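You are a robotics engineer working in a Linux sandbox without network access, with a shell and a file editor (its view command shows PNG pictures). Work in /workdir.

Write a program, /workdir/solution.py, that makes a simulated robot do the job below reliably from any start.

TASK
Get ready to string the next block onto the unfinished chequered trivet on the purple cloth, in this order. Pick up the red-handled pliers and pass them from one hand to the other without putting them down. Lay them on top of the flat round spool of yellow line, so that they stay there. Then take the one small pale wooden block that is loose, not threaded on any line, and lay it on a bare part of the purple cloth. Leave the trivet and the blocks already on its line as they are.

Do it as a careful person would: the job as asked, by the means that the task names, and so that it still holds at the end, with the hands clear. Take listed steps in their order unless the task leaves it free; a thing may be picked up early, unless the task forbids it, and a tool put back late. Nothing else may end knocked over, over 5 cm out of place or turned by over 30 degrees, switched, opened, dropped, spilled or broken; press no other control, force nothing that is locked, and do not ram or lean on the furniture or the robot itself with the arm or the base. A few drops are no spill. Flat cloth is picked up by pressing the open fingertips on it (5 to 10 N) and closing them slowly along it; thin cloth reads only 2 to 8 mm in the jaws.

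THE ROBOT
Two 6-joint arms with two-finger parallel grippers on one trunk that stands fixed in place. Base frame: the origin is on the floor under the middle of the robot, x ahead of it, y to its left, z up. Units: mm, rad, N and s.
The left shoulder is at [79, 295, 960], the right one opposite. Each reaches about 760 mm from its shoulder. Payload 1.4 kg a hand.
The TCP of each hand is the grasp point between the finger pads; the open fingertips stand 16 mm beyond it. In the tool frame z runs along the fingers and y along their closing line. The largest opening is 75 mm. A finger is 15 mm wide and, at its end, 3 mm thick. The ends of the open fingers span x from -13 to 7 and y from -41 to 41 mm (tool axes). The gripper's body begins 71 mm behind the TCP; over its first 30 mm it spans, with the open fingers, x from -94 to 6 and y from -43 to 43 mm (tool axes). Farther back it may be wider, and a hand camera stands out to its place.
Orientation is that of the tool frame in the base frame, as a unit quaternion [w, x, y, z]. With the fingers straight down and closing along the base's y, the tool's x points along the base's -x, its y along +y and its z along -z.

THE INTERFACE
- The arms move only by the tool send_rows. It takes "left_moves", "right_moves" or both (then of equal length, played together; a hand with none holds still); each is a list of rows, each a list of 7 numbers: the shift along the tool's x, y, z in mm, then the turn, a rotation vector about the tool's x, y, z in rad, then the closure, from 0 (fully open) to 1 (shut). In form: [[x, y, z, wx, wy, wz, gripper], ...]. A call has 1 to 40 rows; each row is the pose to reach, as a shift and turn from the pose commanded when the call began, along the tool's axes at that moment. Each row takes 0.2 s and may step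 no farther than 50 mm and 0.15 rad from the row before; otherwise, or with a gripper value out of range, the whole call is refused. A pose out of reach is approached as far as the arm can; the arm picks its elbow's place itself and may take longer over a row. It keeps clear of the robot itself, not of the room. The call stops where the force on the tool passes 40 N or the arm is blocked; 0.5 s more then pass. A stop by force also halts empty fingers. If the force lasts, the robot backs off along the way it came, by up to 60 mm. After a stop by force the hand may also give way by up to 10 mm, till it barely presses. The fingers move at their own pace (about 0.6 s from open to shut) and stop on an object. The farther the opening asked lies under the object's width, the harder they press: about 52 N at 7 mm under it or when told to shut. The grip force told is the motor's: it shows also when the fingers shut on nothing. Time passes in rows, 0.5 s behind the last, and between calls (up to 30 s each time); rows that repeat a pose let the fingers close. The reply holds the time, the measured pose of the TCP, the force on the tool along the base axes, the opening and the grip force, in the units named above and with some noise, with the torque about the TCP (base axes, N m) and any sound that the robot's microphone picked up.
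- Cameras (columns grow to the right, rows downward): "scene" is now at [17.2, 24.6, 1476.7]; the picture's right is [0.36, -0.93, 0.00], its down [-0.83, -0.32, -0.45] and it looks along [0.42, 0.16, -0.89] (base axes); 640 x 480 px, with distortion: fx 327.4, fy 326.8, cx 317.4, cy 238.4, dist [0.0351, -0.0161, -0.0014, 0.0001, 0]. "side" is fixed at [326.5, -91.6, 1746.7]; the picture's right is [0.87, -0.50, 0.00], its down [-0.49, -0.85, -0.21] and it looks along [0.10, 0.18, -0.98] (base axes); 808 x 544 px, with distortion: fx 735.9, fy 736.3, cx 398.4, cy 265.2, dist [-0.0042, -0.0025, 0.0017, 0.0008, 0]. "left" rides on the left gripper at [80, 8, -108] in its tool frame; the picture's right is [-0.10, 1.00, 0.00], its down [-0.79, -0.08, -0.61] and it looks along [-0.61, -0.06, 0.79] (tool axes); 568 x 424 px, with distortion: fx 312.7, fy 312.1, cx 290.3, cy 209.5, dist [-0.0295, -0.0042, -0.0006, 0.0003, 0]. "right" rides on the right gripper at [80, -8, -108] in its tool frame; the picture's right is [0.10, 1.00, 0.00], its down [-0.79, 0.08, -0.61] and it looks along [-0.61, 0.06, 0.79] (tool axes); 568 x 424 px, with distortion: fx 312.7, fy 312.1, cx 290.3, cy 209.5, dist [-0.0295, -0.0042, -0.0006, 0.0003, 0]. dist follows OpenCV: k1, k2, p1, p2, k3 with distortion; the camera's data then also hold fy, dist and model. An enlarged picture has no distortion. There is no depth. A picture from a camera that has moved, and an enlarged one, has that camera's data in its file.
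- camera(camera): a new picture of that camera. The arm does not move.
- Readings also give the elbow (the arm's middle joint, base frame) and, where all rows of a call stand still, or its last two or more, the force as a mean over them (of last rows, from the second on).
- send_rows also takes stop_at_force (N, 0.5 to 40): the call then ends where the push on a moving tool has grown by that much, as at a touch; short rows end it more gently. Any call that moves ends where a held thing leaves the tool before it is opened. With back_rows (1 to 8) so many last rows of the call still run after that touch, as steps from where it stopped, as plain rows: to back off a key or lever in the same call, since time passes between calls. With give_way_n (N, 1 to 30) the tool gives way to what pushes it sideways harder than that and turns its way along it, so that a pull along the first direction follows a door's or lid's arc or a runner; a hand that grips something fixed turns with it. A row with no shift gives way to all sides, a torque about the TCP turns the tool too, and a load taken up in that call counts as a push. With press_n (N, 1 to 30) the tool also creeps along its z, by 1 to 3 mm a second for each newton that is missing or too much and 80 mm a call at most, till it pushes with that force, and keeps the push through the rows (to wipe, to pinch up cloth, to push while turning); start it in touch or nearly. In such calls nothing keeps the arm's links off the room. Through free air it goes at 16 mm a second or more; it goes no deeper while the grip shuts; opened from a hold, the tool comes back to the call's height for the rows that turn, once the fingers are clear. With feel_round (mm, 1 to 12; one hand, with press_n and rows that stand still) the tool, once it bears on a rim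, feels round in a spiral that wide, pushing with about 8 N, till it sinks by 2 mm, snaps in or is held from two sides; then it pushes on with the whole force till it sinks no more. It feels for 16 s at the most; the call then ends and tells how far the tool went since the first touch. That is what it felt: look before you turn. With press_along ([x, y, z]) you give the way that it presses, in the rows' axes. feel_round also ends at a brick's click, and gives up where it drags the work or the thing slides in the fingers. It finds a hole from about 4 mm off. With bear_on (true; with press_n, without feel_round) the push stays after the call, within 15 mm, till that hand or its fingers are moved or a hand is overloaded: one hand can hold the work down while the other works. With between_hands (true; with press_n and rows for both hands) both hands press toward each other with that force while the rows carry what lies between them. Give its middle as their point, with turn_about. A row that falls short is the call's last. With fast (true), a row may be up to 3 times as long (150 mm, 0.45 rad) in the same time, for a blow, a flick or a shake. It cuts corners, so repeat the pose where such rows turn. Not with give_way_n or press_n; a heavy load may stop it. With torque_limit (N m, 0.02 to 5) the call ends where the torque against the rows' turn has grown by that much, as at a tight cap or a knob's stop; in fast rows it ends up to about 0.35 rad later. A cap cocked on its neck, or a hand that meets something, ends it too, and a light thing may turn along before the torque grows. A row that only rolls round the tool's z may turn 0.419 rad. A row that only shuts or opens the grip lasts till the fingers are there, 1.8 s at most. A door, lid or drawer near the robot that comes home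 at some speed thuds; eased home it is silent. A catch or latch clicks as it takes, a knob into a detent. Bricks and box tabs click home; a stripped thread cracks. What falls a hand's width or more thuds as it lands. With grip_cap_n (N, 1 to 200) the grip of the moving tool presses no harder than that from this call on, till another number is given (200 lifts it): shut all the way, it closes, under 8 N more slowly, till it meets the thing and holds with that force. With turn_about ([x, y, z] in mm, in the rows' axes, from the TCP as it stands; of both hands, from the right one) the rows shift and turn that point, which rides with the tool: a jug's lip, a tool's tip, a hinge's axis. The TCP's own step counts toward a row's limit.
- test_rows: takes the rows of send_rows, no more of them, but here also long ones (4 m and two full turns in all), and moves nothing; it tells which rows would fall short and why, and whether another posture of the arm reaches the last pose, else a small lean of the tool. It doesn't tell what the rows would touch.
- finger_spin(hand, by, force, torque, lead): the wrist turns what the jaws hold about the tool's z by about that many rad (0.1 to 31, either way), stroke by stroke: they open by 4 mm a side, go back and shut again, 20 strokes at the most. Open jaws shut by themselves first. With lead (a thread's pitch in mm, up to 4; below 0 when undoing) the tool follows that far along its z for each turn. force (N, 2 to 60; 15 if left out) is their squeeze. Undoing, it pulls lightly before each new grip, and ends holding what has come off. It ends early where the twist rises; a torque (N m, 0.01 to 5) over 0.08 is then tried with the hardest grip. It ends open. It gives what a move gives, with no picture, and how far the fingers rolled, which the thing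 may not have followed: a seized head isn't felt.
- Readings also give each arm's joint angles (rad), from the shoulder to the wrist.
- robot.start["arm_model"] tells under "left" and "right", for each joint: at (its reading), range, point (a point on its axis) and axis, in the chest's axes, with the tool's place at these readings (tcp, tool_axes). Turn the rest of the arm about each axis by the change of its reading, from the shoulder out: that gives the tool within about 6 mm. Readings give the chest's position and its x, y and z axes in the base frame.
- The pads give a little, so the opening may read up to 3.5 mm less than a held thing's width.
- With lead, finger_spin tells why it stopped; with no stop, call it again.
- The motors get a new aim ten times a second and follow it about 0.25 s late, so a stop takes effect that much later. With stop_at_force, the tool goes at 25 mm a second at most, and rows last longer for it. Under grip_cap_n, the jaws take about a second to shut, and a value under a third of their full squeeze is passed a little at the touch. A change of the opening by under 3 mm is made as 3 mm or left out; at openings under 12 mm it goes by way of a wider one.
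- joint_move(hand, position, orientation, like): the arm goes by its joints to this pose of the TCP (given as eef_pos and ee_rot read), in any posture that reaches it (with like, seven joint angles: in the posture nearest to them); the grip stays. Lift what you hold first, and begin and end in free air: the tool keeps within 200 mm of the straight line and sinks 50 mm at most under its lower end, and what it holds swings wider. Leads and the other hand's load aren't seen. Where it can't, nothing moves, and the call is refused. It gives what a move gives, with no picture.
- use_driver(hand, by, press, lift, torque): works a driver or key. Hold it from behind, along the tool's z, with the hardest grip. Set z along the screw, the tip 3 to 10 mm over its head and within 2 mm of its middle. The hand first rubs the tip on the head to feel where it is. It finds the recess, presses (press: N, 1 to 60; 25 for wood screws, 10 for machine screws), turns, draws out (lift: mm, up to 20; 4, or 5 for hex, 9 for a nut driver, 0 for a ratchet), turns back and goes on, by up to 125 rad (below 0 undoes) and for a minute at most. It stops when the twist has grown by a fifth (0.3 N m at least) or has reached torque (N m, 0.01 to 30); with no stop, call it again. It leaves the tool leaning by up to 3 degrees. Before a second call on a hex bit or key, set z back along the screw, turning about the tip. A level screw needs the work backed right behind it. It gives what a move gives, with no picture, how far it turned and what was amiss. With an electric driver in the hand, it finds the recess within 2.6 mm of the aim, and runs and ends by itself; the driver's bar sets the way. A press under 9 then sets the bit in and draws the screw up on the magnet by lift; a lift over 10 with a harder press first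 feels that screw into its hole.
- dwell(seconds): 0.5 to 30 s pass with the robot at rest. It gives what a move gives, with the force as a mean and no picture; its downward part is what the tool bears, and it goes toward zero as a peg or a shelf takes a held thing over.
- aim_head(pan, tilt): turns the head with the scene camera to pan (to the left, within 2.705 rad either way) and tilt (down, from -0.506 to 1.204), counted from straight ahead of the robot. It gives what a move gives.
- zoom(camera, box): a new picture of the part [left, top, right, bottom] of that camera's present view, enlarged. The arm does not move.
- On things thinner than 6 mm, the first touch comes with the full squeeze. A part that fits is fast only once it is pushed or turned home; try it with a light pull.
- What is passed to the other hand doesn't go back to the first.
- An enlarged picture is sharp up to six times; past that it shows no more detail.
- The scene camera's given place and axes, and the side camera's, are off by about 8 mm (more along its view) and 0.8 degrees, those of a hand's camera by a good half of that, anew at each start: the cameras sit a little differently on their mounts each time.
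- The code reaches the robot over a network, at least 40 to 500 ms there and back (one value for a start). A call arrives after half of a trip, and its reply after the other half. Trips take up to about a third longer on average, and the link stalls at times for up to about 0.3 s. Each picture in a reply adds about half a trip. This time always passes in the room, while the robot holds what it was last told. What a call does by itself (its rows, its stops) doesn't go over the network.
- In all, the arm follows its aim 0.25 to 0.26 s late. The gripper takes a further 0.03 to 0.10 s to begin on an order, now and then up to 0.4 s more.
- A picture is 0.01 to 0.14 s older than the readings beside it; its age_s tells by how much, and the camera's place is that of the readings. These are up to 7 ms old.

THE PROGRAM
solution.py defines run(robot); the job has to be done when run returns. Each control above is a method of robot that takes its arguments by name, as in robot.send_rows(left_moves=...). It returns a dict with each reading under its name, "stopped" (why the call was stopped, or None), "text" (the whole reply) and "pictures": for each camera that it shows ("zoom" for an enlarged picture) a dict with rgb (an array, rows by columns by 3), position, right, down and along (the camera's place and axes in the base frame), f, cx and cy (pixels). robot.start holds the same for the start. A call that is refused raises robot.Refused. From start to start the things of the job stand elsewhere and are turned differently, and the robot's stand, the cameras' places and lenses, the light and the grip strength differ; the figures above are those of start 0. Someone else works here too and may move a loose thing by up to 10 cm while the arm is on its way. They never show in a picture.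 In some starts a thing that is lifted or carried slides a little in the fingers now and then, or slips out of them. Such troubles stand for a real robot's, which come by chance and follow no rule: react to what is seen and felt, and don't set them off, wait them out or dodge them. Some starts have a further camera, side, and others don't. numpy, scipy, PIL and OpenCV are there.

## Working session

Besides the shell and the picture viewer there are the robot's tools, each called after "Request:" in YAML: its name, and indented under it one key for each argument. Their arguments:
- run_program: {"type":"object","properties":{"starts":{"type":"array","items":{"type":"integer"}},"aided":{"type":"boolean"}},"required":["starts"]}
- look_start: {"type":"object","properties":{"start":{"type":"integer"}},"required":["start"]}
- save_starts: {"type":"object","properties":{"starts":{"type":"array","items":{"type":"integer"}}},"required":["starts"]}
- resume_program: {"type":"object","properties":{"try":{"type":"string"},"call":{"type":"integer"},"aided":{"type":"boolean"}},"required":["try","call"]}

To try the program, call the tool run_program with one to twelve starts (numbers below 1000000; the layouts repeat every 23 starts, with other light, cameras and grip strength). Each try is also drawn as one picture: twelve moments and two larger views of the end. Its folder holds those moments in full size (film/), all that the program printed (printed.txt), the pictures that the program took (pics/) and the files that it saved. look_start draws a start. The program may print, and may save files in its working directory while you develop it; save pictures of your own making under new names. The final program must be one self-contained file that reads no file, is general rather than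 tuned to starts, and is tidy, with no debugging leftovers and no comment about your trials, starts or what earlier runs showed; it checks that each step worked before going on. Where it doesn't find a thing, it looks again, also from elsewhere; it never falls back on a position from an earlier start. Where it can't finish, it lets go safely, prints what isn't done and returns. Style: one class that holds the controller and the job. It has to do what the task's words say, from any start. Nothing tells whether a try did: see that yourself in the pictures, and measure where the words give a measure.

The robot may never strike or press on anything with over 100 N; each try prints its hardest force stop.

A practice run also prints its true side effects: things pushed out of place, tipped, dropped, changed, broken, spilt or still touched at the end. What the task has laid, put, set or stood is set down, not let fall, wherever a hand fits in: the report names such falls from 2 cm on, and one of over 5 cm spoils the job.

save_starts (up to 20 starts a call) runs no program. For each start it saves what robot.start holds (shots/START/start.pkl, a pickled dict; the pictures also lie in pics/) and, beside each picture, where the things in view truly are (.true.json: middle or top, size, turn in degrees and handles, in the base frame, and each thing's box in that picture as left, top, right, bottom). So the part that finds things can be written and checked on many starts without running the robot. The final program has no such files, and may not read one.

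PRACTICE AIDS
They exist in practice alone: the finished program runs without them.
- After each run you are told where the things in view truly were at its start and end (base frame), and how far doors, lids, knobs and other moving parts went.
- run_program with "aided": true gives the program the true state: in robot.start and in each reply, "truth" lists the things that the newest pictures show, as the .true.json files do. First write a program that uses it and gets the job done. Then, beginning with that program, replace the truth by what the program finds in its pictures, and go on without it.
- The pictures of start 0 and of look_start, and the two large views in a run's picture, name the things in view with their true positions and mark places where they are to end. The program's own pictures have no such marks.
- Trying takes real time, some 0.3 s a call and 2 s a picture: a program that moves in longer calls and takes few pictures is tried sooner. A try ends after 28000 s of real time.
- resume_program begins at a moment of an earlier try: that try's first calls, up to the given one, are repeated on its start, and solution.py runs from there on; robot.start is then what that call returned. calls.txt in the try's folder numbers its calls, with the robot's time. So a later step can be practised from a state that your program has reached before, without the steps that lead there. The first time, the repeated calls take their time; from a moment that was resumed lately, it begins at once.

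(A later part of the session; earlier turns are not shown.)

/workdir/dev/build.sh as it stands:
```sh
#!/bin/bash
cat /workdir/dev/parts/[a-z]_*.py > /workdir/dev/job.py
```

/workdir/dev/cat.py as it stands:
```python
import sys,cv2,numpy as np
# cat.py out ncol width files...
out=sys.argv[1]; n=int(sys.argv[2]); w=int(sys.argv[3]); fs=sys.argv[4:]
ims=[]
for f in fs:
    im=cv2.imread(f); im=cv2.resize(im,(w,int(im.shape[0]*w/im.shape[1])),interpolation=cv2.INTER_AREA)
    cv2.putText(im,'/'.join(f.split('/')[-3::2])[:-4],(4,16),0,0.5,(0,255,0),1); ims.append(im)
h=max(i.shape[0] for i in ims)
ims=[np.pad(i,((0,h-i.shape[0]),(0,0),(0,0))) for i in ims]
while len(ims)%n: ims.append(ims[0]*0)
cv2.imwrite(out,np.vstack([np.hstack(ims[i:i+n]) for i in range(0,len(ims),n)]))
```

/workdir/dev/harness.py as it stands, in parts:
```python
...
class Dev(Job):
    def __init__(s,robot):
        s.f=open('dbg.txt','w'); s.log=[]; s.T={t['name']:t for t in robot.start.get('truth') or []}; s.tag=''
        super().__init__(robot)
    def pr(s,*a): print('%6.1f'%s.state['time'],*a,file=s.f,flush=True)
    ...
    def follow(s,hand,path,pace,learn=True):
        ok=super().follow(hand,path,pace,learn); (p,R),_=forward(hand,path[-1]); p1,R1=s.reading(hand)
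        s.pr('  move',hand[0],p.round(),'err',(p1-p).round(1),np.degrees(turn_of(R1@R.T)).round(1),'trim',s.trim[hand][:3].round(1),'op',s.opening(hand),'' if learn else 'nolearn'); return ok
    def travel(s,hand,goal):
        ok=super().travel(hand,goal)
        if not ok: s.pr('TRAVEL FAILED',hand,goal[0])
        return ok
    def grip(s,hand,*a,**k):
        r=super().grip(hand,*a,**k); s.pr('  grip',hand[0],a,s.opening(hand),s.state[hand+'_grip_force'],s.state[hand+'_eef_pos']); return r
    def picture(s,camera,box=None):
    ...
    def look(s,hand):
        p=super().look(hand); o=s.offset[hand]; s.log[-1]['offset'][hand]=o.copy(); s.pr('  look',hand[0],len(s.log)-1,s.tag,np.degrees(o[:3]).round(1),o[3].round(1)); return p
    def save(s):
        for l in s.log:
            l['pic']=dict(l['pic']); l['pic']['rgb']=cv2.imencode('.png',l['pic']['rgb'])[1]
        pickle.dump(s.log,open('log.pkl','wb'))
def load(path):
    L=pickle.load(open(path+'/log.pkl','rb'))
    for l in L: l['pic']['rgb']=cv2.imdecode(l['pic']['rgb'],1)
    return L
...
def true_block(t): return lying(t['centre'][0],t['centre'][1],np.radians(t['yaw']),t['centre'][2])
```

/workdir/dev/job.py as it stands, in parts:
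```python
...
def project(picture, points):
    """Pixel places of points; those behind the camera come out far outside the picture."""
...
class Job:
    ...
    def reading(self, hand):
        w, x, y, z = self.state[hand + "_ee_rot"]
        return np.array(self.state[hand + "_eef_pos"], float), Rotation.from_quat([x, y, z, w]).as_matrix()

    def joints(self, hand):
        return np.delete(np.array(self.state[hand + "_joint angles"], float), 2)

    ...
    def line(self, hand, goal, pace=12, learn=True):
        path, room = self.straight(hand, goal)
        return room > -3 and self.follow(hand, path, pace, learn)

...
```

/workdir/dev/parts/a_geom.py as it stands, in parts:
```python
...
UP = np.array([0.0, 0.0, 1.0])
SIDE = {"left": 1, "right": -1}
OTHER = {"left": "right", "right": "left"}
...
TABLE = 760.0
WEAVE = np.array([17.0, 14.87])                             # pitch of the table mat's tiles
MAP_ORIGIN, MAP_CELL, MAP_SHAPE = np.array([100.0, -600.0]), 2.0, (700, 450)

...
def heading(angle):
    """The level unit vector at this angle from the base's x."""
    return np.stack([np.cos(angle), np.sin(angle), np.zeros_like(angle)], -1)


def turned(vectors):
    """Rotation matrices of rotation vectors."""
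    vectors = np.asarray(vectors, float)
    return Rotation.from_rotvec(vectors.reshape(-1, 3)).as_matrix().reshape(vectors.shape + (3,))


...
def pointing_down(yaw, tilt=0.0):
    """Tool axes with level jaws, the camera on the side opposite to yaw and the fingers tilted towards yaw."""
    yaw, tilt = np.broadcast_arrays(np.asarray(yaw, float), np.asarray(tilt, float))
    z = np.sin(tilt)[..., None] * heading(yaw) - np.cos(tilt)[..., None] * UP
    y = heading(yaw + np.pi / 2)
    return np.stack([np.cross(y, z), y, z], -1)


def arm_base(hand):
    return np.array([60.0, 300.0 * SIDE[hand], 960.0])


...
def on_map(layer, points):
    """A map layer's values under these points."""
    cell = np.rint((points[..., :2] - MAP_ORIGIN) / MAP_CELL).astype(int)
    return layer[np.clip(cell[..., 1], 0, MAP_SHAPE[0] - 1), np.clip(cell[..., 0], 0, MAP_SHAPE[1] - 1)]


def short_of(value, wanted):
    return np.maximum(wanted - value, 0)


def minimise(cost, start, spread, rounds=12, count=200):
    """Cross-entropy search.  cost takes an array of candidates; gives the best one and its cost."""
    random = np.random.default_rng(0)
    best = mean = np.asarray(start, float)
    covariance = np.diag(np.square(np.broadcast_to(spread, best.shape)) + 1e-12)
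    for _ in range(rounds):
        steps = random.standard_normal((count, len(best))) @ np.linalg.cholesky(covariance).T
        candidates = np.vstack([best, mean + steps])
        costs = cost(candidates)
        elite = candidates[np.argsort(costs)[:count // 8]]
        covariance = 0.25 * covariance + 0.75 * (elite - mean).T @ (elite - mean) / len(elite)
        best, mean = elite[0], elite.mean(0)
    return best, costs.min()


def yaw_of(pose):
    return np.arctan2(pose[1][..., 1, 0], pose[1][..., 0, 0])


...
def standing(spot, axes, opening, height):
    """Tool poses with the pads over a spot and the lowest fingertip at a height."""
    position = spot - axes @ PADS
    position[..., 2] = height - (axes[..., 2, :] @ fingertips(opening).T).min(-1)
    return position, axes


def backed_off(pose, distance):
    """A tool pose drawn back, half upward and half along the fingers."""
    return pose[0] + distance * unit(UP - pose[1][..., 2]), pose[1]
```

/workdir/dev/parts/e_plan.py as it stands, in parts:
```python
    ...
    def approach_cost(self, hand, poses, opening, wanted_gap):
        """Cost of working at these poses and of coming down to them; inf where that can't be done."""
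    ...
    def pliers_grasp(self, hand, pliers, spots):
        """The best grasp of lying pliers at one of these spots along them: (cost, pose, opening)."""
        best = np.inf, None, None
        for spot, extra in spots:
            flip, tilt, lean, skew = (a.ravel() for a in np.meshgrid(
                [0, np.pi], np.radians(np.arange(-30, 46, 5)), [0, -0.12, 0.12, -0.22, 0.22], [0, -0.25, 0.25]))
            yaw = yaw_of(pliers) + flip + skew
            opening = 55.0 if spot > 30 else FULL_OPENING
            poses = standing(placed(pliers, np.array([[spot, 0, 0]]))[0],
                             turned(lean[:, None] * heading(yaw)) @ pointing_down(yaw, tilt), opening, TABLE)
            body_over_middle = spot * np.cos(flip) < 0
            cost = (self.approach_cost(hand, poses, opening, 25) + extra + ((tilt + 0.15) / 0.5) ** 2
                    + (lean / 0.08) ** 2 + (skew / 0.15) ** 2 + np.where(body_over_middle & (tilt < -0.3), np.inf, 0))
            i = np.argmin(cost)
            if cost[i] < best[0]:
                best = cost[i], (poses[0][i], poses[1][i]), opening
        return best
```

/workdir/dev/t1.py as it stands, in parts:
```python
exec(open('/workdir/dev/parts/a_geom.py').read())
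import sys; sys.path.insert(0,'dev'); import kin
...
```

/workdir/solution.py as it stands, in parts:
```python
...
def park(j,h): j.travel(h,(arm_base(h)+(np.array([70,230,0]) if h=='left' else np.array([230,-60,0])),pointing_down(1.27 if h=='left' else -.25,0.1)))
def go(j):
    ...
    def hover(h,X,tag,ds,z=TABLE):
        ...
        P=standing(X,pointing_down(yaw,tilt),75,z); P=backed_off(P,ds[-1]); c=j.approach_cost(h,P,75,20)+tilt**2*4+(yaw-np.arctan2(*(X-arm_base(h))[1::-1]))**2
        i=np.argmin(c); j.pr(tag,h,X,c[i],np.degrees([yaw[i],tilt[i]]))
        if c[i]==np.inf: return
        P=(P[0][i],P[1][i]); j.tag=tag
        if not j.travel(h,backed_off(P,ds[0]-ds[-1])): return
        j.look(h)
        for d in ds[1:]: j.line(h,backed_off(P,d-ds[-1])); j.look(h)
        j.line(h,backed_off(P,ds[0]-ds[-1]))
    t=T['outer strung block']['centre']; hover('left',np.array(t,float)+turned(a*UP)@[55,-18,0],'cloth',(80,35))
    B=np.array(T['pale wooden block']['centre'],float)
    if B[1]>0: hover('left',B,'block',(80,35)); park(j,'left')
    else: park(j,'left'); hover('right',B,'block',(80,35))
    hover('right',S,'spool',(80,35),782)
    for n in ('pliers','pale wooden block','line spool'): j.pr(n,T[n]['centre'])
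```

```bash
cd /workdir; cut -c1-150 runs/008_start7/dbg.txt; grep -hE "ODD|FAIL|pliers \{" runs/008_start1[45]/dbg.txt | cut -c1-250; P=runs/008_start7/pics; python dev/cat.py dev/m1.png 4 480 $(ls $P/*.png | grep -v 000_ | grep -v side) $(ls runs/008_start14/pics/*left.png | grep -v 000_ | head -3)
```

```text
   8.9   move l [130. 530. 960.] err [ 0.  -0.8 -3.6] [-0.9  0.4 -0.1] trim [0.  0.4 1.8] op 75.0 
  14.1   move r [ 290. -360.  960.] err [-0.3 -1.1  0.9] [-0.2 -0.2  0.1] trim [ 0.2  0.6 -0.5] op 75.0 
  21.0   move l [250. 440. 900.] err [0.9 0.7 1.4] [ 0.5 -0.4  0.2] trim [-0.5  0.   1.1] op 75.0 
  21.0   look l 6 search [-4.7  0.3 -0.9] -5.2
  21.0 pliers {'name': 'pliers', 'centre': [228.0, 317.0, 768.0], 'size': [173.0, 40.0, 16.0], 'yaw': -46.0, 'tilt': 1, 'foot_top_z': [758.0, 777.0], 
  28.5   move l [264. 268. 852.] err [-1.7  0.5  1.2] [0.1 0.2 0. ] trim [ 0.4 -0.2  0.5] op 75.0 
  28.5   look l 7 pliers hover [-2.3  2.8 -1.4] -6.3
  29.8   grip l (55.0,) 54.9 0.1 [262.6, 268.5, 853.3]
  31.7   move l [260. 272. 812.] err [-0.9  0.4 -0.5] [ 0.3  0.3 -0.2] trim [ 0.8 -0.4  0.7] op 54.9 
  31.7   look l 8 pliers low [-1.7  2.9 -1.7] -6.0
  34.0   move l [264. 268. 853.] err [ 2.  -0.4  1.2] [ 0.1 -0.4 -0.1] trim [-0.2 -0.2  0.1] op 54.9 
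  35.0   grip l (75,) 75.0 0.0 [266.5, 266.8, 854.8]
  35.0 cloth left [572. 142. 766.] 0.275563639433424 [-15.  15.]
  42.0   move l [559. 146. 863.] err [ 0.5 -1.   2. ] [-0.1 -0.1 -0. ] trim [-0.4  0.3 -0.9] op 75.0 
  42.0   look l 9 cloth [ 0.5  3.1 -2.5] -12.8
  44.3   move l [564. 144. 825.] err [-0.9  0.1 -0.3] [ 0.2  0.  -0.1] trim [ 0.   0.3 -0.7] op 75.0 
  44.3   look l 10 cloth [ 0.5  3.  -2.5] -12.0
  46.6   move l [559. 146. 869.] err [-1.6 -0.6 -4.4] [ 0.3  0.3 -0. ] trim [0.8 0.5 1.5] op 75.0 
  56.5   move l [130. 530. 972.] err [ 1.5 -0.1  0.9] [-0.4 -0.  -0.3] trim [0.1 0.6 1.1] op 75.0 
  56.5 block right [709. -11. 764.] 6.824302570001169 [ 0. 55.]
  64.1   move r [664. -11. 846.] err [1.5 3.  3.8] [ 0.5 -0.5  0. ] trim [-0.6 -0.9 -2.4] op 75.0 
  64.1   look r 11 block [-0.2 -0.9 -0.3] 3.6
  66.8   move r [685. -11. 802.] err [ 0.1 -0.3 -0.7] [ 0.1  0.1 -0.2] trim [-0.6 -0.8 -2. ] op 75.0 
  66.8   look r 12 block [-0. -1.  1.] 2.0
  69.3   move r [664. -11. 844.] err [-1.4 -0.4 -5.2] [-0.1  0.6  0.3] trim [ 0.1 -0.6  0.6] op 75.0 
  69.3 spool right [ 557. -103.  771.] 0.5007468193513557 [15. 20.]
  73.7   move r [ 540. -108.  876.] err [-1.8 -1.2 -3.4] [-0.3  0.7  0. ] trim [ 1.  -0.   2.3] op 75.0 
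  73.7   look r 13 spool [-0.2 -0.7  1. ] 4.6
  76.0   move r [ 547. -106.  829.] err [0.7 1.9 3.7] [ 0.2 -0.2  0. ] trim [ 0.6 -1.   0.4] op 75.0 
  76.0   look r 14 spool [ 0.1 -0.9  0.9] 3.8
  78.3   move r [ 540. -108.  874.] err [ 0.6 -0.5 -1.8] [-0.  -0.3 -0.1] trim [ 0.3 -0.7  1.3] op 75.0 
  78.3 pliers [228.0, 317.0, 768.0]
  78.3 pale wooden block [709.0, -11.0, 764.0]
  78.3 line spool [557.0, -103.0, 771.0]
  24.1 pliers {'name': 'pliers', 'centre': [168.0, 451.0, 768.0], 'size': [173.0, 40.0, 16.0], 'yaw': -97.0, 'tilt': 1, 'foot_top_z': [758.0, 777.0], 'handles': [[180.0, 490.0, 767.0]]} 3.105160637870728
  22.7 pliers {'name': 'pliers', 'centre': [593.0, 298.0, 768.0], 'size': [173.0, 40.0, 16.0], 'yaw': -18.0, 'tilt': 1, 'foot_top_z': [758.0, 777.0], 'handles': [[557.0, 318.0, 767.0]]} 1.8149412419501094
  39.5 pliers {'name': 'pliers', 'centre': [622.0, 241.0, 768.0], 'size': [173.0, 40.0, 16.0], 'yaw': 39.0, 'tilt': 1, 'foot_top_z': [758.0, 777.0], 'handles': [[586.0, 221.0, 767.0]]} 3.091570186180662
```

View /workdir/dev/m1.png

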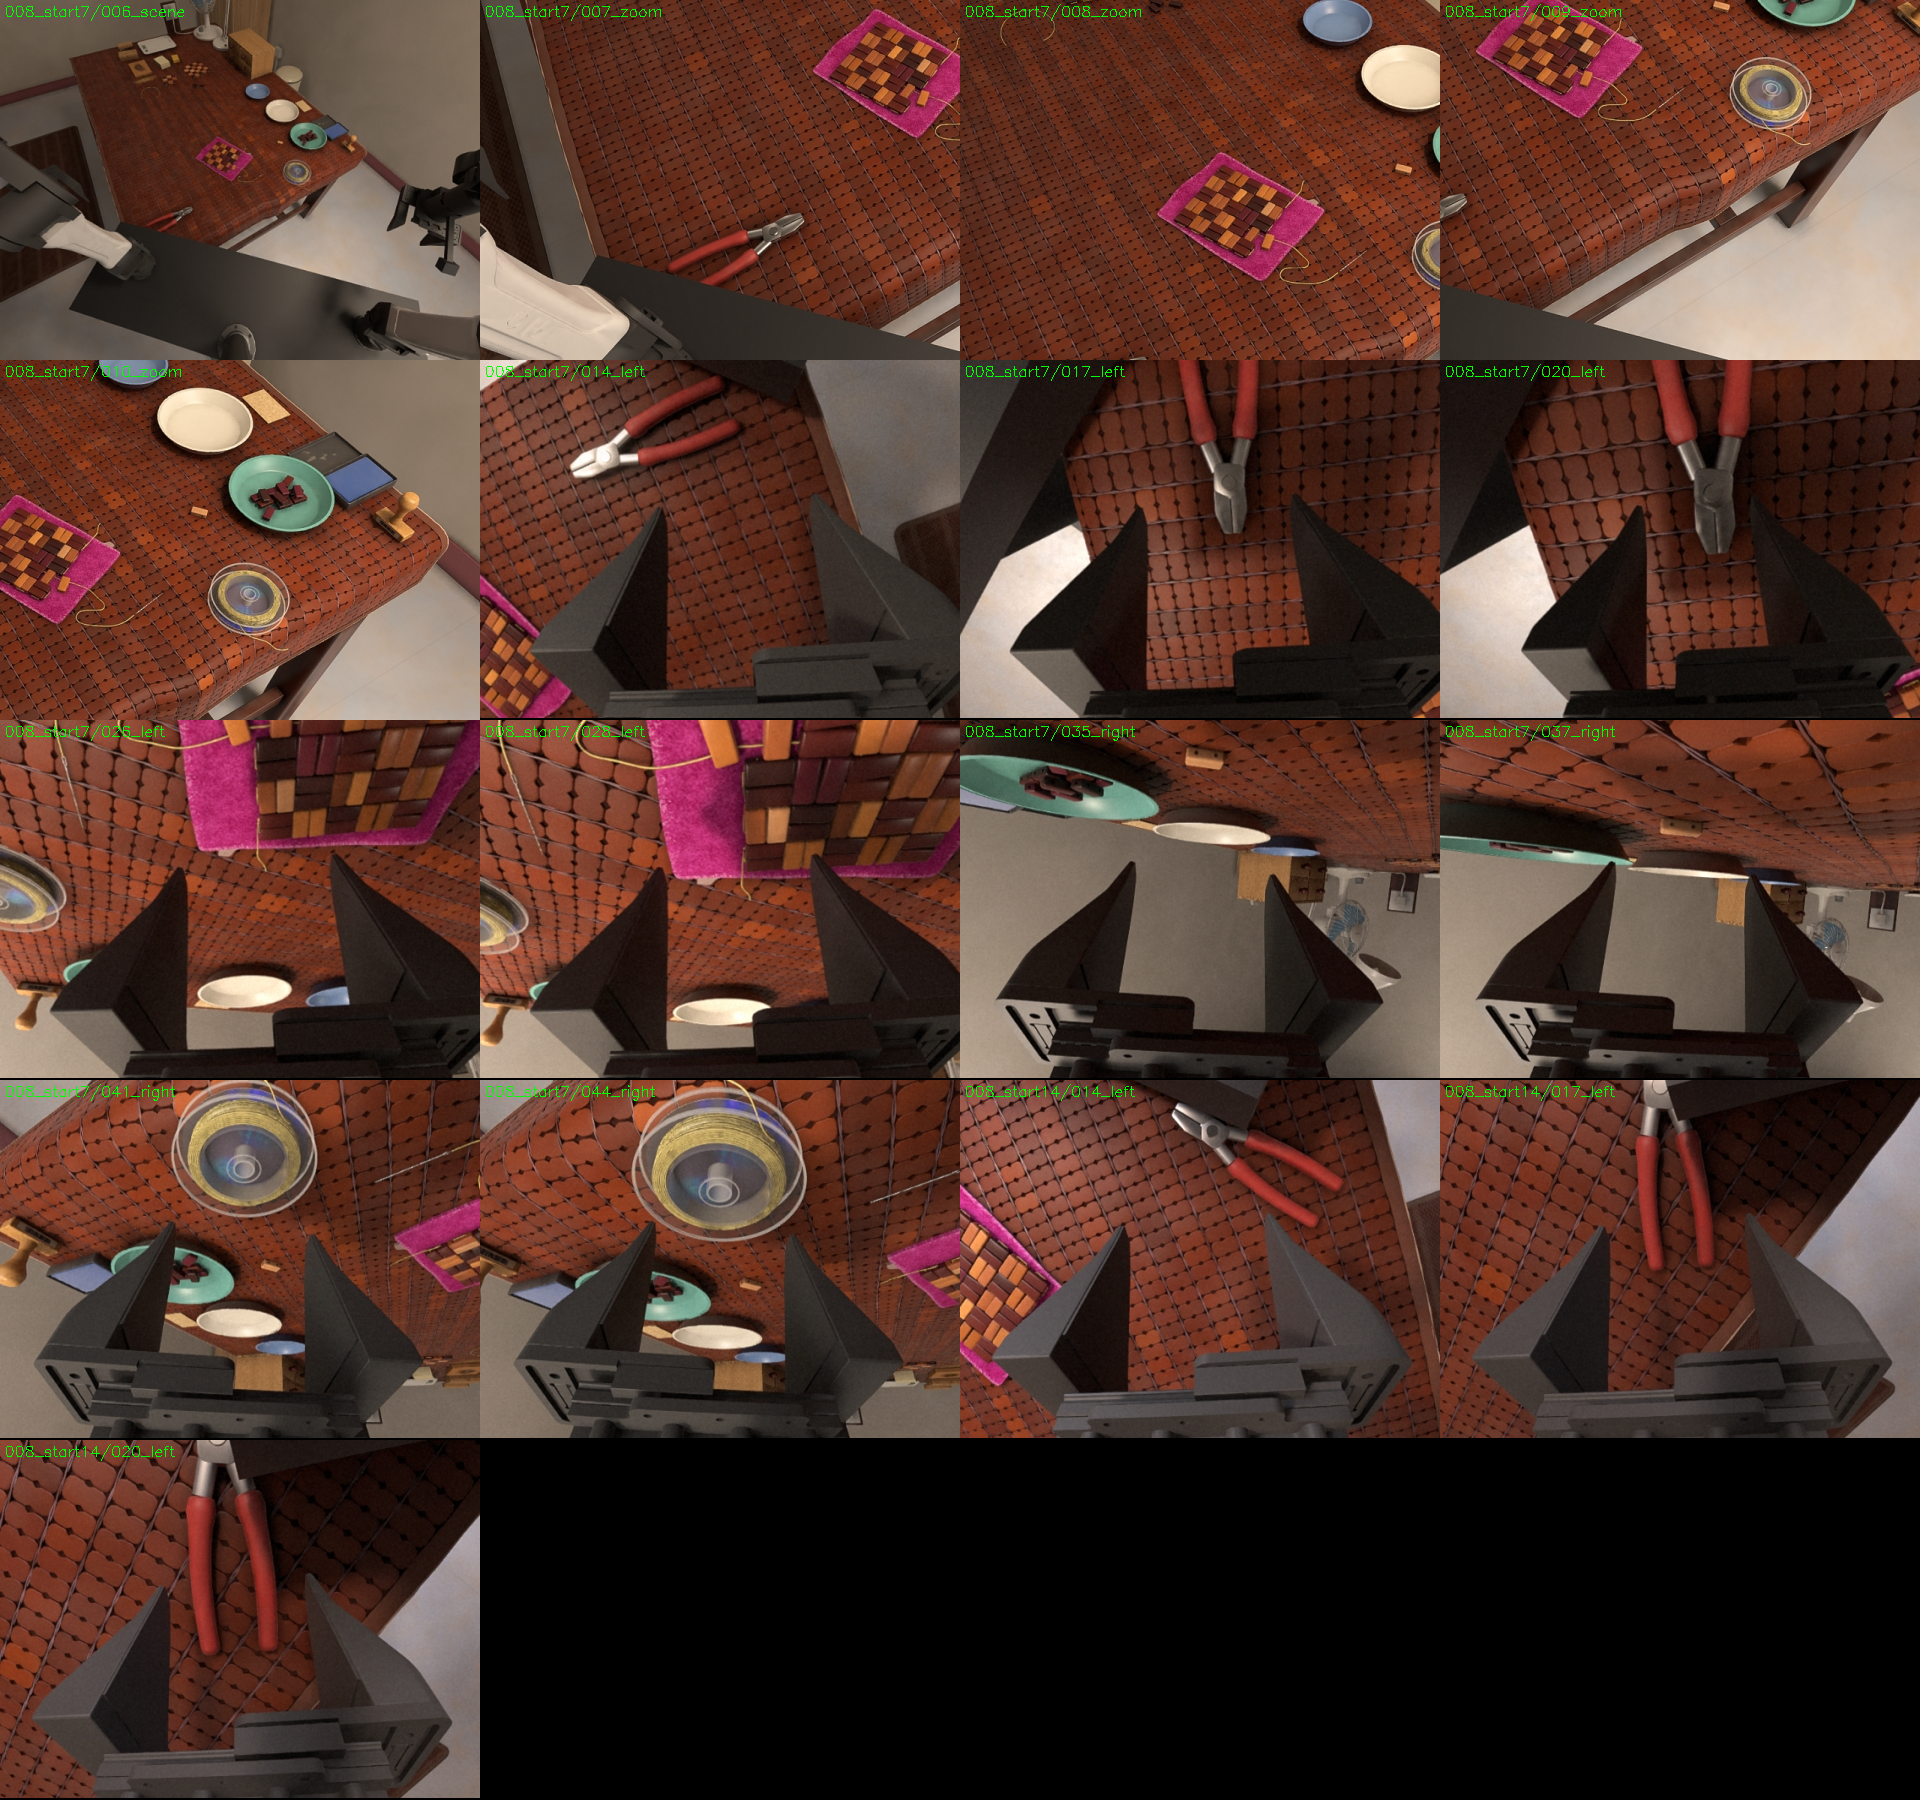

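```bash
cd /workdir/dev/parts; cat >> e_plan.py <<'E'

    def block_grasp(self, hand, block):
        """The best grasp of the lying block: (cost, pose, opening)."""
        best = np.inf, None, None
        for across, width in ((0, BLOCK[1]), (np.pi / 2, BLOCK[0])):
            flip, skew, tilt = grid_of([0, np.pi], np.radians(np.arange(-18, 19, 6)), np.radians(np.arange(-20, 43, 4)))
            opening = width + 22
            poses = standing(block[0], pointing_down(yaw_of(block) + across + flip + skew, tilt), opening, TABLE)
            cost = self.approach_cost(hand, poses, opening, 20) + across + (skew / 0.2) ** 2 + (tilt / 0.6) ** 2
            i = np.argmin(cost)
            if cost[i] < best[0]:
                best = cost[i], (poses[0][i], poses[1][i]), opening
        return best

    def block_pull(self, hand, block):
        """How to slide the block nearer with a fingertip on it: (cost, pose on the block, the way to slide it)."""
        away = block[0] - arm_base(hand)
        yaw, tilt, roll, veer, length = grid_of(np.arctan2(away[1], away[0]) + np.radians([-24, -12, 0, 12, 24]),
                                                np.radians(np.arange(28, 58, 4)), [-np.pi / 2, np.pi / 2],
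                                                np.radians([-36, -18, 0, 18, 36]), [40, 65, 90])
        axes = pointing_down(yaw, tilt) @ turned(roll[:, None] * UP)
        poses = standing(block[0] + 4 * heading(yaw) - 7 * axes[..., 2], axes, 0, TABLE + 4)
        way = -length[:, None] * heading(yaw + veer)
        goal = block[0] + way
        reach = np.min([np.linalg.norm((goal - arm_base(h))[:, :2], axis=1) for h in SIDE], 0)
        cost = (self.approach_cost(hand, poses, 0, 15) + self.approach_cost(hand, (poses[0] + way, axes), 0, 15)
                + (short_of(615, reach) / 15) ** 2 + (short_of(on_map(self.elbow_room, goal), 60) / 12) ** 2
                + (short_of(on_map(self.elbow_room, goal - way / 2), 30) / 5) ** 2
                + (veer / 0.5) ** 2 + length / 60 + (tilt / 0.9) ** 2)
        i = np.argmin(cost)
        return cost[i], (poses[0][i], poses[1][i]), way[i]
E
python - <<'E'
import re
s=open('e_plan.py').read()
s=s.replace("""(a.ravel() for a in np.meshgrid(
                [0, np.pi], np.radians(np.arange(-30, 46, 5)), [0, -0.12, 0.12, -0.22, 0.22], [0, -0.25, 0.25]))""","""grid_of([0, np.pi], np.radians(np.arange(-30, 46, 5)),
                                             [0, -0.12, 0.12, -0.22, 0.22], [0, -0.25, 0.25])""")
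open('e_plan.py','w').write(s)
s=open('a_geom.py').read()
s=s.replace("def minimise(",'''def grid_of(*values):
    """Every combination of the values, one flat array for each."""
    return [a.ravel() for a in np.meshgrid(*values)]


def minimise(''').replace("MAP_ORIGIN, MAP_CELL,","BLOCK = np.array([25.0, 13.0, 8.0])\nMAP_ORIGIN, MAP_CELL,")
open('a_geom.py','w').write(s)
s=open('/workdir/dev/harness.py').read()
s=s.replace("s.tag=''\n","s.tag=''; s.moves=[]\n")
s=s.replace("ok=super().follow(hand,path,pace,learn);","ok=super().follow(hand,path,pace,learn); s.moves.append(dict(hand=hand,path=path,cmd=s.command[hand],q=s.joints(hand),read=s.reading(hand),learn=learn and ok,load=bool(s.load[hand])));")
s=s.replace("        pickle.dump(s.log,","        pickle.dump(s.moves,open('moves.pkl','wb')); pickle.dump(s.log,")
open('/workdir/dev/harness.py','w').write(s)
s=open('/workdir/solution.py').read()
s=s.replace("t=T['outer strung block']['centre']; hover('left',np.array(t,float)+turned(a*UP)@[55,-18,0],","hover('left',C+turned(a*UP)@[10,-74,0],")
s=s.replace("    for n in ('pliers',","""    j.elbow_room=cv2.distanceTransform((j.relief<=TABLE).astype(np.uint8),cv2.DIST_L2,5)*MAP_CELL
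    for k in range(2):
        b=true_block(T['pale wooden block']); G={h:j.block_grasp(h,b) for h in SIDE}; j.pr('block',b[0],{h:G[h][0] for h in G})
        if min(g[0] for g in G.values())<6: break
        P={h:j.block_pull(h,b) for h in SIDE}; h=min(P,key=lambda h:P[h][0]); park(j,OTHER[h]); j.grip(h,0); j.tag='pull'
        if not j.travel(h,backed_off(P[h][1],70)): break
        j.look(h); c,p,way=j.block_pull(h,true_block(T['pale wooden block'])); j.pr('pull',h,c,way,'tilt',np.degrees(np.arccos(-p[1][2,2])))
        j.line(h,backed_off(p,30)); j.look(h); j.line(h,(p[0]+10*UP,p[1]),6); j.look(h); j.line(h,(p[0]-6*UP,p[1]),4,False); j.look(h)
        u=project(j.log[5]['pic'],b[0]); j.picture('side',[int(u[0]-60),int(u[1]-40),int(u[0]+60),int(u[1]+40)])
        j.line(h,(p[0]-6*UP+way,p[1]),6,False); j.look(h); j.line(h,backed_off((p[0]+way,p[1]),70)); j.look(h); j.picture('side')
        j.pr('after',T['pale wooden block'],'wanted',b[0]+way); j.grip(h,75)
    for n in ('pliers',""")
open('/workdir/solution.py','w').write(s)
E
cd /workdir; dev/build.sh
```

```text
(no output)
```

Request:
run_program:
  starts: [8,18,30,3]
  aided: true

```text
start 8: the program ran to its end; ended at 121 s after 61 calls; force stops 0; side effects: none; picture: runs/009_start8/film.png
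truly, at the start (base frame, mm): pliers middle [322.0, 297.0, 768.0], turned -93.0 degrees; line spool middle [618.0, -54.0, 771.0], turned 124.0 degrees; pale wooden block middle [711.0, -13.0, 764.0], turned -103.0 degrees; microfibre cloth middle [562.0, 216.0, 761.0], its own corners [[527.0, 336.0, 762.0], [452.0, 153.0, 762.0], [598.0, 93.0, 762.0], [672.0, 282.0, 762.0]], 100% lying open; block pair middle [497.0, 191.0, 767.0], turned to -0.1 degrees (shut 0.0, open 16.0); block pair middle [505.0, 216.0, 767.0], turned to -0.1 degrees (shut 0.0, open 16.0); block pair middle [512.0, 241.0, 767.0], turned to -1.5 degrees (shut 0.0, open 16.0); block pair middle [520.0, 265.0, 767.0], turned to 0.0 degrees (shut 0.0, open 16.0); inner strung block middle [523.0, 186.0, 766.0], turned -17.0 degrees; outer strung block middle [516.0, 160.0, 766.0], turned -3.0 degrees; block pair middle [530.0, 208.0, 766.0], turned to -0.1 degrees (shut 0.0, open 16.0); working line middle [495.0, 116.0, 762.0]; block pair middle [537.0, 233.0, 766.0], turned to -0.8 degrees (shut 0.0, open 16.0); block pair middle [527.0, 290.0, 767.0], turned to 0.1 degrees (shut 0.0, open 16.0); block pair middle [544.0, 258.0, 766.0], turned to 0.0 degrees (shut 0.0, open 16.0); block pair middle [547.0, 176.0, 766.0], turned to -0.1 degrees (shut 0.0, open 16.0)
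truly, at the end (base frame, mm): pliers middle [322.0, 297.0, 768.0], turned -93.0 degrees; line spool middle [618.0, -54.0, 771.0], turned 124.0 degrees; pale wooden block middle [711.0, -13.0, 764.0], turned -103.0 degrees; microfibre cloth middle [562.0, 216.0, 761.0], its own corners [[527.0, 336.0, 762.0], [452.0, 153.0, 762.0], [598.0, 93.0, 762.0], [672.0, 282.0, 762.0]], 100% lying open; threading needle middle [518.0, 34.0, 761.0], turned -35.0 degrees; line tail middle [618.0, 141.0, 764.0]; block pair middle [596.0, 161.0, 767.0], turned to -0.1 degrees (shut 0.0, open 16.0); block pair middle [571.0, 169.0, 766.0], turned to -0.1 degrees (shut 0.0, open 16.0); working line middle [495.0, 116.0, 762.0]; block pair middle [604.0, 186.0, 766.0], turned to -0.1 degrees (shut 0.0, open 16.0); block pair middle [547.0, 176.0, 766.0], turned to -0.1 degrees (shut 0.0, open 16.0); outer strung block middle [516.0, 160.0, 766.0], turned -3.0 degrees; spool line middle [639.0, -111.0, 764.0]; block pair middle [579.0, 194.0, 766.0], turned to -0.1 degrees (shut 0.0, open 16.0); inner strung block middle [523.0, 186.0, 766.0], turned -17.0 degrees; block pair middle [554.0, 201.0, 766.0], turned to -0.1 degrees (shut 0.0, open 16.0)
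truly, parts that move: block pair turns from 0 (shut) to 16 (open) degrees: -0.1 at the start, -0.1 to -0.1 on the way, -0.1 at the end; block pair turns from 0 (shut) to 16 (open) degrees: -0.1 at the start, -0.1 to -0.1 on the way, -0.1 at the end; block pair turns from 0 (shut) to 16 (open) degrees: -1.5 at the start, -1.5 to -1.5 on the way, -1.5 at the end; block pair turns from 0 (shut) to 16 (open) degrees: 0 at the start, 0 to 0 on the way, 0 at the end; block pair turns from 0 (shut) to 16 (open) degrees: -0.1 at the start, -0.1 to -0.1 on the way, -0.1 at the end; block pair turns from 0 (shut) to 16 (open) degrees: -0.8 at the start, -0.8 to -0.8 on the way, -0.8 at the end; block pair turns from 0 (shut) to 16 (open) degrees: 0.1 at the start, 0.1 to 0.1 on the way, 0.1 at the end; block pair turns from 0 (shut) to 16 (open) degrees: 0 at the start, 0 to 0 on the way, 0 at the end

start 18: the program ran to its end; ended at 153 s after 71 calls; force stops 0; side effects: none; picture: runs/009_start18/film.png
truly, at the start (base frame, mm): pliers middle [227.0, 465.0, 768.0], turned 40.0 degrees; line spool middle [536.0, -27.0, 771.0], turned -126.0 degrees; pale wooden block middle [715.0, 108.0, 764.0], turned 119.0 degrees; microfibre cloth middle [527.0, 251.0, 761.0], its own corners [[492.0, 372.0, 762.0], [416.0, 188.0, 762.0], [562.0, 129.0, 762.0], [636.0, 317.0, 762.0]], 100% lying open; threading needle middle [483.0, 69.0, 761.0], turned -35.0 degrees; working line middle [459.0, 152.0, 762.0]; block pair middle [492.0, 325.0, 767.0], turned to 0.1 degrees (shut 0.0, open 16.0); block pair middle [484.0, 301.0, 767.0], turned to 0.0 degrees (shut 0.0, open 16.0); block pair middle [517.0, 318.0, 766.0], turned to 0.1 degrees (shut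 0.0, open 16.0); block pair middle [477.0, 276.0, 767.0], turned to -1.5 degrees (shut 0.0, open 16.0); spool line middle [582.0, 13.0, 764.0]; block pair middle [509.0, 293.0, 766.0], turned to 0.0 degrees (shut 0.0, open 16.0); outer strung block middle [481.0, 196.0, 766.0], turned -3.0 degrees; block pair middle [541.0, 310.0, 766.0], turned to 0.1 degrees (shut 0.0, open 16.0); block pair middle [469.0, 251.0, 767.0], turned to -0.1 degrees (shut 0.0, open 16.0); block pair middle [462.0, 227.0, 767.0], turned to -0.1 degrees (shut 0.0, open 16.0)
truly, at the end (base frame, mm): pliers middle [227.0, 465.0, 768.0], turned 40.0 degrees; line spool middle [536.0, -27.0, 771.0], turned -126.0 degrees; pale wooden block middle [669.0, 117.0, 766.0], turned 78.0 degrees; microfibre cloth middle [527.0, 251.0, 761.0], its own corners [[492.0, 372.0, 762.0], [416.0, 188.0, 762.0], [562.0, 129.0, 762.0], [636.0, 317.0, 762.0]], 100% lying open; line tail middle [582.0, 176.0, 764.0]; block pair middle [561.0, 197.0, 767.0], turned to -0.1 degrees (shut 0.0, open 16.0); block pair middle [568.0, 221.0, 766.0], turned to -0.1 degrees (shut 0.0, open 16.0); block pair middle [536.0, 204.0, 766.0], turned to -0.1 degrees (shut 0.0, open 16.0); block pair middle [576.0, 246.0, 766.0], turned to 0.8 degrees (shut 0.0, open 16.0); block pair middle [544.0, 229.0, 766.0], turned to -0.1 degrees (shut 0.0, open 16.0); spool line middle [582.0, 13.0, 764.0]; block pair middle [511.0, 212.0, 766.0], turned to -0.1 degrees (shut 0.0, open 16.0); block pair middle [551.0, 254.0, 766.0], turned to 0.1 degrees (shut 0.0, open 16.0); block pair middle [583.0, 271.0, 767.0], turned to 0.0 degrees (shut 0.0, open 16.0); block pair middle [519.0, 236.0, 766.0], turned to -0.1 degrees (shut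 0.0, open 16.0); outer strung block middle [481.0, 196.0, 766.0], turned -3.0 degrees
truly, parts that move: block pair turns from 0 (shut) to 16 (open) degrees: 0.1 at the start, 0.1 to 0.1 on the way, 0.1 at the end; block pair turns from 0 (shut) to 16 (open) degrees: 0 at the start, 0 to 0 on the way, 0 at the end; block pair turns from 0 (shut) to 16 (open) degrees: 0.1 at the start, 0.1 to 0.1 on the way, 0.1 at the end; block pair turns from 0 (shut) to 16 (open) degrees: -1.5 at the start, -1.5 to -1.5 on the way, -1.5 at the end; block pair turns from 0 (shut) to 16 (open) degrees: 0 at the start, 0 to 0 on the way, 0 at the end; block pair turns from 0 (shut) to 16 (open) degrees: 0.1 at the start, 0.1 to 0.1 on the way, 0.1 at the end; block pair turns from 0 (shut) to 16 (open) degrees: -0.1 at the start, -0.1 to -0.1 on the way, -0.1 at the end; block pair turns from 0 (shut) to 16 (open) degrees: -0.1 at the start, -0.1 to -0.1 on the way, -0.1 at the end

start 30: the program ran to its end; ended at 153 s after 65 calls; force stops 0; side effects: none; picture: runs/009_start30/film.png
truly, at the start (base frame, mm): pliers middle [228.0, 317.0, 768.0], turned -46.0 degrees; line spool middle [557.0, -102.0, 771.0], turned 35.0 degrees; pale wooden block middle [709.0, -11.0, 764.0], turned 85.0 degrees; microfibre cloth middle [562.0, 216.0, 761.0], its own corners [[527.0, 336.0, 762.0], [452.0, 153.0, 762.0], [598.0, 93.0, 762.0], [672.0, 282.0, 762.0]], 100% lying open; block pair middle [497.0, 191.0, 767.0], turned to -0.1 degrees (shut 0.0, open 16.0); working line middle [495.0, 116.0, 762.0]; outer strung block middle [516.0, 160.0, 766.0], turned -3.0 degrees; block pair middle [505.0, 216.0, 767.0], turned to -0.1 degrees (shut 0.0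, open 16.0); inner strung block middle [523.0, 186.0, 766.0], turned -17.0 degrees; block pair middle [512.0, 241.0, 767.0], turned to -1.5 degrees (shut 0.0, open 16.0); block pair middle [530.0, 208.0, 766.0], turned to -0.1 degrees (shut 0.0, open 16.0); block pair middle [547.0, 176.0, 766.0], turned to -0.1 degrees (shut 0.0, open 16.0); block pair middle [537.0, 233.0, 766.0], turned to -0.8 degrees (shut 0.0, open 16.0); block pair middle [520.0, 265.0, 767.0], turned to 0.0 degrees (shut 0.0, open 16.0); block pair middle [554.0, 201.0, 766.0], turned to -0.1 degrees (shut 0.0, open 16.0); block pair middle [571.0, 169.0, 766.0], turned to -0.1 degrees (shut 0.0, open 16.0)
truly, at the end (base frame, mm): pliers middle [228.0, 317.0, 768.0], turned -46.0 degrees; line spool middle [557.0, -102.0, 771.0], turned 35.0 degrees; pale wooden block middle [708.0, -11.0, 764.0], turned 85.0 degrees; microfibre cloth middle [562.0, 216.0, 761.0], its own corners [[527.0, 336.0, 762.0], [452.0, 153.0, 762.0], [598.0, 93.0, 762.0], [672.0, 282.0, 762.0]], 100% lying open; threading needle middle [518.0, 34.0, 761.0], turned -35.0 degrees; line tail middle [618.0, 141.0, 764.0]; block pair middle [596.0, 161.0, 767.0], turned to -0.1 degrees (shut 0.0, open 16.0); block pair middle [571.0, 169.0, 766.0], turned to -0.1 degrees (shut 0.0, open 16.0); working line middle [495.0, 116.0, 762.0]; outer strung block middle [516.0, 160.0, 766.0], turned -3.0 degrees; block pair middle [547.0, 176.0, 766.0], turned to -0.1 degrees (shut 0.0, open 16.0); block pair middle [604.0, 186.0, 766.0], turned to -0.1 degrees (shut 0.0, open 16.0); block pair middle [579.0, 194.0, 766.0], turned to -0.1 degrees (shut 0.0, open 16.0); inner strung block middle [523.0, 186.0, 766.0], turned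 -17.0 degrees; block pair middle [554.0, 201.0, 766.0], turned to -0.1 degrees (shut 0.0, open 16.0); block pair middle [611.0, 211.0, 766.0], turned to 0.8 degrees (shut 0.0, open 16.0)
truly, parts that move: block pair turns from 0 (shut) to 16 (open) degrees: -0.1 at the start, -0.1 to -0.1 on the way, -0.1 at the end; block pair turns from 0 (shut) to 16 (open) degrees: -0.1 at the start, -0.1 to -0.1 on the way, -0.1 at the end; block pair turns from 0 (shut) to 16 (open) degrees: -1.5 at the start, -1.5 to -1.5 on the way, -1.5 at the end; block pair turns from 0 (shut) to 16 (open) degrees: -0.1 at the start, -0.1 to -0.1 on the way, -0.1 at the end; block pair turns from 0 (shut) to 16 (open) degrees: -0.1 at the start, -0.1 to -0.1 on the way, -0.1 at the end; block pair turns from 0 (shut) to 16 (open) degrees: -0.8 at the start, -0.8 to -0.8 on the way, -0.8 at the end; block pair turns from 0 (shut) to 16 (open) degrees: 0 at the start, 0 to 0 on the way, 0 at the end; block pair turns from 0 (shut) to 16 (open) degrees: -0.1 at the start, -0.1 to -0.1 on the way, -0.1 at the end

start 3: the program ran to its end; ended at 178 s after 72 calls; force stops 0; side effects: none; picture: runs/009_start3/film.png
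truly, at the start (base frame, mm): pliers middle [271.0, 418.0, 768.0], turned 121.0 degrees; line spool middle [583.0, -72.0, 771.0], turned 70.0 degrees; pale wooden block middle [700.0, 93.0, 764.0], turned -146.0 degrees; microfibre cloth middle [562.0, 216.0, 761.0], its own corners [[527.0, 336.0, 762.0], [452.0, 153.0, 762.0], [598.0, 93.0, 762.0], [672.0, 282.0, 762.0]], 100% lying open; block pair middle [497.0, 191.0, 767.0], turned to -0.1 degrees (shut 0.0, open 16.0); block pair middle [505.0, 216.0, 767.0], turned to -0.1 degrees (shut 0.0, open 16.0); block pair middle [512.0, 241.0, 767.0], turned to -1.5 degrees (shut 0.0, open 16.0); block pair middle [520.0, 265.0, 767.0], turned to 0.0 degrees (shut 0.0, open 16.0); inner strung block middle [523.0, 186.0, 766.0], turned -17.0 degrees; outer strung block middle [517.0, 160.0, 766.0], turned -3.0 degrees; block pair middle [530.0, 208.0, 766.0], turned to -0.1 degrees (shut 0.0, open 16.0); working line middle [495.0, 116.0, 762.0]; block pair middle [527.0, 290.0, 767.0], turned to 0.1 degrees (shut 0.0, open 16.0); block pair middle [537.0, 233.0, 766.0], turned to -0.8 degrees (shut 0.0, open 16.0); block pair middle [545.0, 258.0, 766.0], turned to 0.0 degrees (shut 0.0, open 16.0); block pair middle [547.0, 176.0, 766.0], turned to -0.1 degrees (shut 0.0, open 16.0)
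truly, at the end (base frame, mm): pliers middle [271.0, 418.0, 768.0], turned 121.0 degrees; line spool middle [583.0, -72.0, 771.0], turned 70.0 degrees; pale wooden block middle [673.0, 89.0, 764.0], turned -150.0 degrees; microfibre cloth middle [562.0, 216.0, 761.0], its own corners [[527.0, 336.0, 762.0], [452.0, 153.0, 762.0], [598.0, 93.0, 762.0], [672.0, 282.0, 762.0]], 100% lying open; line tail middle [618.0, 141.0, 764.0]; block pair middle [596.0, 161.0, 767.0], turned to -0.1 degrees (shut 0.0, open 16.0); block pair middle [572.0, 169.0, 766.0], turned to -0.1 degrees (shut 0.0, open 16.0); block pair middle [604.0, 186.0, 766.0], turned to -0.1 degrees (shut 0.0, open 16.0); block pair middle [579.0, 193.0, 766.0], turned to -0.1 degrees (shut 0.0, open 16.0); block pair middle [547.0, 176.0, 766.0], turned to -0.1 degrees (shut 0.0, open 16.0); block pair middle [611.0, 211.0, 766.0], turned to 0.8 degrees (shut 0.0, open 16.0); outer strung block middle [517.0, 160.0, 766.0], turned -3.0 degrees; block pair middle [554.0, 201.0, 766.0], turned to -0.1 degrees (shut 0.0, open 16.0); block pair middle [586.0, 218.0, 766.0], turned to 0.1 degrees (shut 0.0, open 16.0); working line middle [495.0, 116.0, 762.0]; inner strung block middle [523.0, 186.0, 766.0], turned -17.0 degrees
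truly, parts that move: block pair turns from 0 (shut) to 16 (open) degrees: -0.1 at the start, -0.1 to -0.1 on the way, -0.1 at the end; block pair turns from 0 (shut) to 16 (open) degrees: -0.1 at the start, -0.1 to -0.1 on the way, -0.1 at the end; block pair turns from 0 (shut) to 16 (open) degrees: -1.5 at the start, -1.5 to -1.5 on the way, -1.5 at the end; block pair turns from 0 (shut) to 16 (open) degrees: 0 at the start, 0 to 0 on the way, 0 at the end; block pair turns from 0 (shut) to 16 (open) degrees: -0.1 at the start, -0.1 to -0.1 on the way, -0.1 at the end; block pair turns from 0 (shut) to 16 (open) degrees: 0.1 at the start, 0.1 to 0.1 on the way, 0.1 at the end; block pair turns from 0 (shut) to 16 (open) degrees: -0.8 at the start, -0.8 to -0.8 on the way, -0.8 at the end; block pair turns from 0 (shut) to 16 (open) degrees: 0 at the start, 0 to 0 on the way, 0 at the end
```

```bash
cd /workdir; for s in 8 18 30 3; do echo == $s; grep -E "ODD|FAIL|after|pull (l|r)|block \[|nolearn" runs/009_start$s/dbg.txt | sed "s/'name': 'pale wooden block', //; s/'size.*8.0\], 'yaw/'yaw/; s/'foot.*}//" | cut -c1-130; done; python - <<'E'
import sys; sys.path.insert(0,'dev')
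from harness import *
ims=[]
for s in (8,18,30,3):
    L=load(f'runs/009_start{s}'); I=[i for i,l in enumerate(L) if l['tag']=='pull']
    if I:
      for i in (I[3],I[4],I[5]): ims.append(cv2.resize(L[i]['pic']['rgb'][...,::-1],(480,350)))
while len(ims)%3: ims.append(ims[0]*0)
cv2.imwrite('dev/m1.png',np.vstack([np.hstack(ims[i:i+3]) for i in range(0,len(ims),3)]))
E
```

```text
== 8
  70.4   look r 11 block [ 2.   4.2 -1.3] -15.9
  72.7   look r 12 block [ 2.2  4.2 -0.4] -17.1
  84.9 block [711. -13. 764.] {'left': inf, 'right': inf}
 105.3 pull left inf [-3.01 39.89 -0.  ] tilt 27.999999999999996
 105.3 after {'centre': [711.0, -13.0, 764.0], 'yaw': -103.0, 'tilt': 0,  wanted [707.99  26.89 764.  ]
 110.3 block [711. -13. 764.] {'left': inf, 'right': inf}
 116.4 pull left inf [-3.01 39.89 -0.  ] tilt 27.999999999999996
 116.4 after {'centre': [711.0, -13.0, 764.0], 'yaw': -103.0, 'tilt': 0,  wanted [707.99  26.89 764.  ]
 121.0 pale wooden block [711.0, -13.0, 764.0]
== 18
  46.9   look l 11 block [ 1.9 -1.3 -2.9] -3.4
  49.4   look l 12 block [ 1.9 -1.5 -3. ] -3.6
  74.1 block [715. 108. 764.] {'left': inf, 'right': inf}
  98.7 pull left 1.760801512732944 [-57.21  30.85  -0.  ] tilt 40.00000000000001
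 106.5   move l [710. 112. 770.] err [ 2.8 -0.5 10.5] [-0.1 -1.2 -0.1] trim [-0.3  0.4 -0.7] op 0.0 nolearn
 111.7   move l [653. 143. 769.] err [ 4.4 -2.7  3.9] [-0.3 -1.6 -0.3] trim [-0.3  0.4 -0.7] op 0.0 nolearn
 114.9 after {'centre': [700.0, 116.0, 764.0], 'yaw': 120.0, 'tilt': 0,  wanted [657.79 138.85 764.  ]
 117.0 block [700. 116. 764.] {'left': inf, 'right': inf}
 136.3 pull left 1.6845162812084875 [-38.44  11.05  -0.  ] tilt 36.0
 143.9   move l [695. 117. 776.] err [1.7 0.8 7.1] [-0.3 -1.   0.2] trim [-0.3  0.7 -1.7] op 0.0 nolearn
 147.8   move l [656. 128. 775.] err [2.8 0.1 0.2] [-0.5 -0.7  0.2] trim [-0.3  0.7 -1.7] op 0.0 nolearn
 151.1 after {'centre': [669.0, 117.0, 766.0], 'yaw': 78.0, 'tilt': 90,  wanted [661.56 127.05 764.  ]
 152.9 pale wooden block [669.0, 117.0, 766.0]
== 30
  76.3 block [709. -11. 764.] {'left': inf, 'right': inf}
  96.8 pull left 3.584532225223595 [-81.16  38.89  -0.  ] tilt 48.0
 106.2   move l [701.  -8. 784.] err [ 3.9 -3.8 12. ] [-1.2 -1.6 -0.1] trim [-0.9  0.6 -2.3] op 0.0 nolearn
 113.7   move l [620.  30. 784.] err [ 4.  -2.6  4.9] [-0.8 -1.3  0. ] trim [-0.9  0.6 -2.3] op 0.0 nolearn
 117.5 after {'centre': [708.0, -11.0, 764.0], 'yaw': 85.0, 'tilt': 0,  wanted [627.84  27.89 764.  ]
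 120.2 block [708. -11. 764.] {'left': inf, 'right': inf}
 129.0 pull left 3.4874093813910703 [-81.14  38.94  -0.  ] tilt 48.0
 138.5   move l [700.  -8. 784.] err [ 3.8 -1.2 11.7] [-0.9 -1.2 -0.2] trim [-0.6  0.6 -2.3] op 0.0 nolearn
 145.7   move l [619.  30. 783.] err [ 5.  -3.   5.2] [-1.  -1.4 -0. ] trim [-0.6  0.6 -2.3] op 0.0 nolearn
 149.6 after {'centre': [708.0, -11.0, 764.0], 'yaw': 85.0, 'tilt': 0,  wanted [626.86  27.94 764.  ]
 152.3 pale wooden block [708.0, -11.0, 764.0]
== 3
  62.5   look l 11 block [ 2.6  0.1 -2. ] -4.6
  65.8   look l 12 block [ 2.6 -0.1 -2.1] -5.5
  92.8 block [700.  93. 764.] {'left': inf, 'right': inf}
 117.5 pull left 5.7058165344978615 [-34.67  19.95  -0.  ] tilt 36.0
 126.6   move l [696.  97. 778.] err [ 4.4 -2.8  6.6] [-0.1 -1.6  0.1] trim [-0.7  0.8 -2. ] op 0.0 nolearn
 131.2   move l [661. 117. 778.] err [ 1.9 -0.3 -0.2] [ 0.3 -0.8  0. ] trim [-0.7  0.8 -2. ] op 0.0 nolearn
 134.9 after {'centre': [693.0, 98.0, 764.0], 'yaw': -147.0, 'tilt': 0,  wanted [665.33 112.95 764.  ]
 137.6 block [693.  98. 764.] {'left': inf, 'right': inf}
 157.9 pull left 6.759631164256252 [-39.08  -8.52  -0.  ] tilt 32.0
 167.0   move l [688.  97. 779.] err [ 2.6 -2.1  7.9] [-0.4 -1.1 -0.3] trim [-2.1  0.6 -2.6] op 0.0 nolearn
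 171.3   move l [649.  89. 777.] err [ 9.1  0.1 10.1] [-0.8 -2.6  0.5] trim [-2.1  0.6 -2.6] op 0.0 nolearn
 174.7 after {'centre': [673.0, 89.0, 764.0], 'yaw': -150.0, 'tilt': 0,  wanted [653.92  89.48 764.  ]
 177.3 pale wooden block [673.0, 89.0, 764.0]
```

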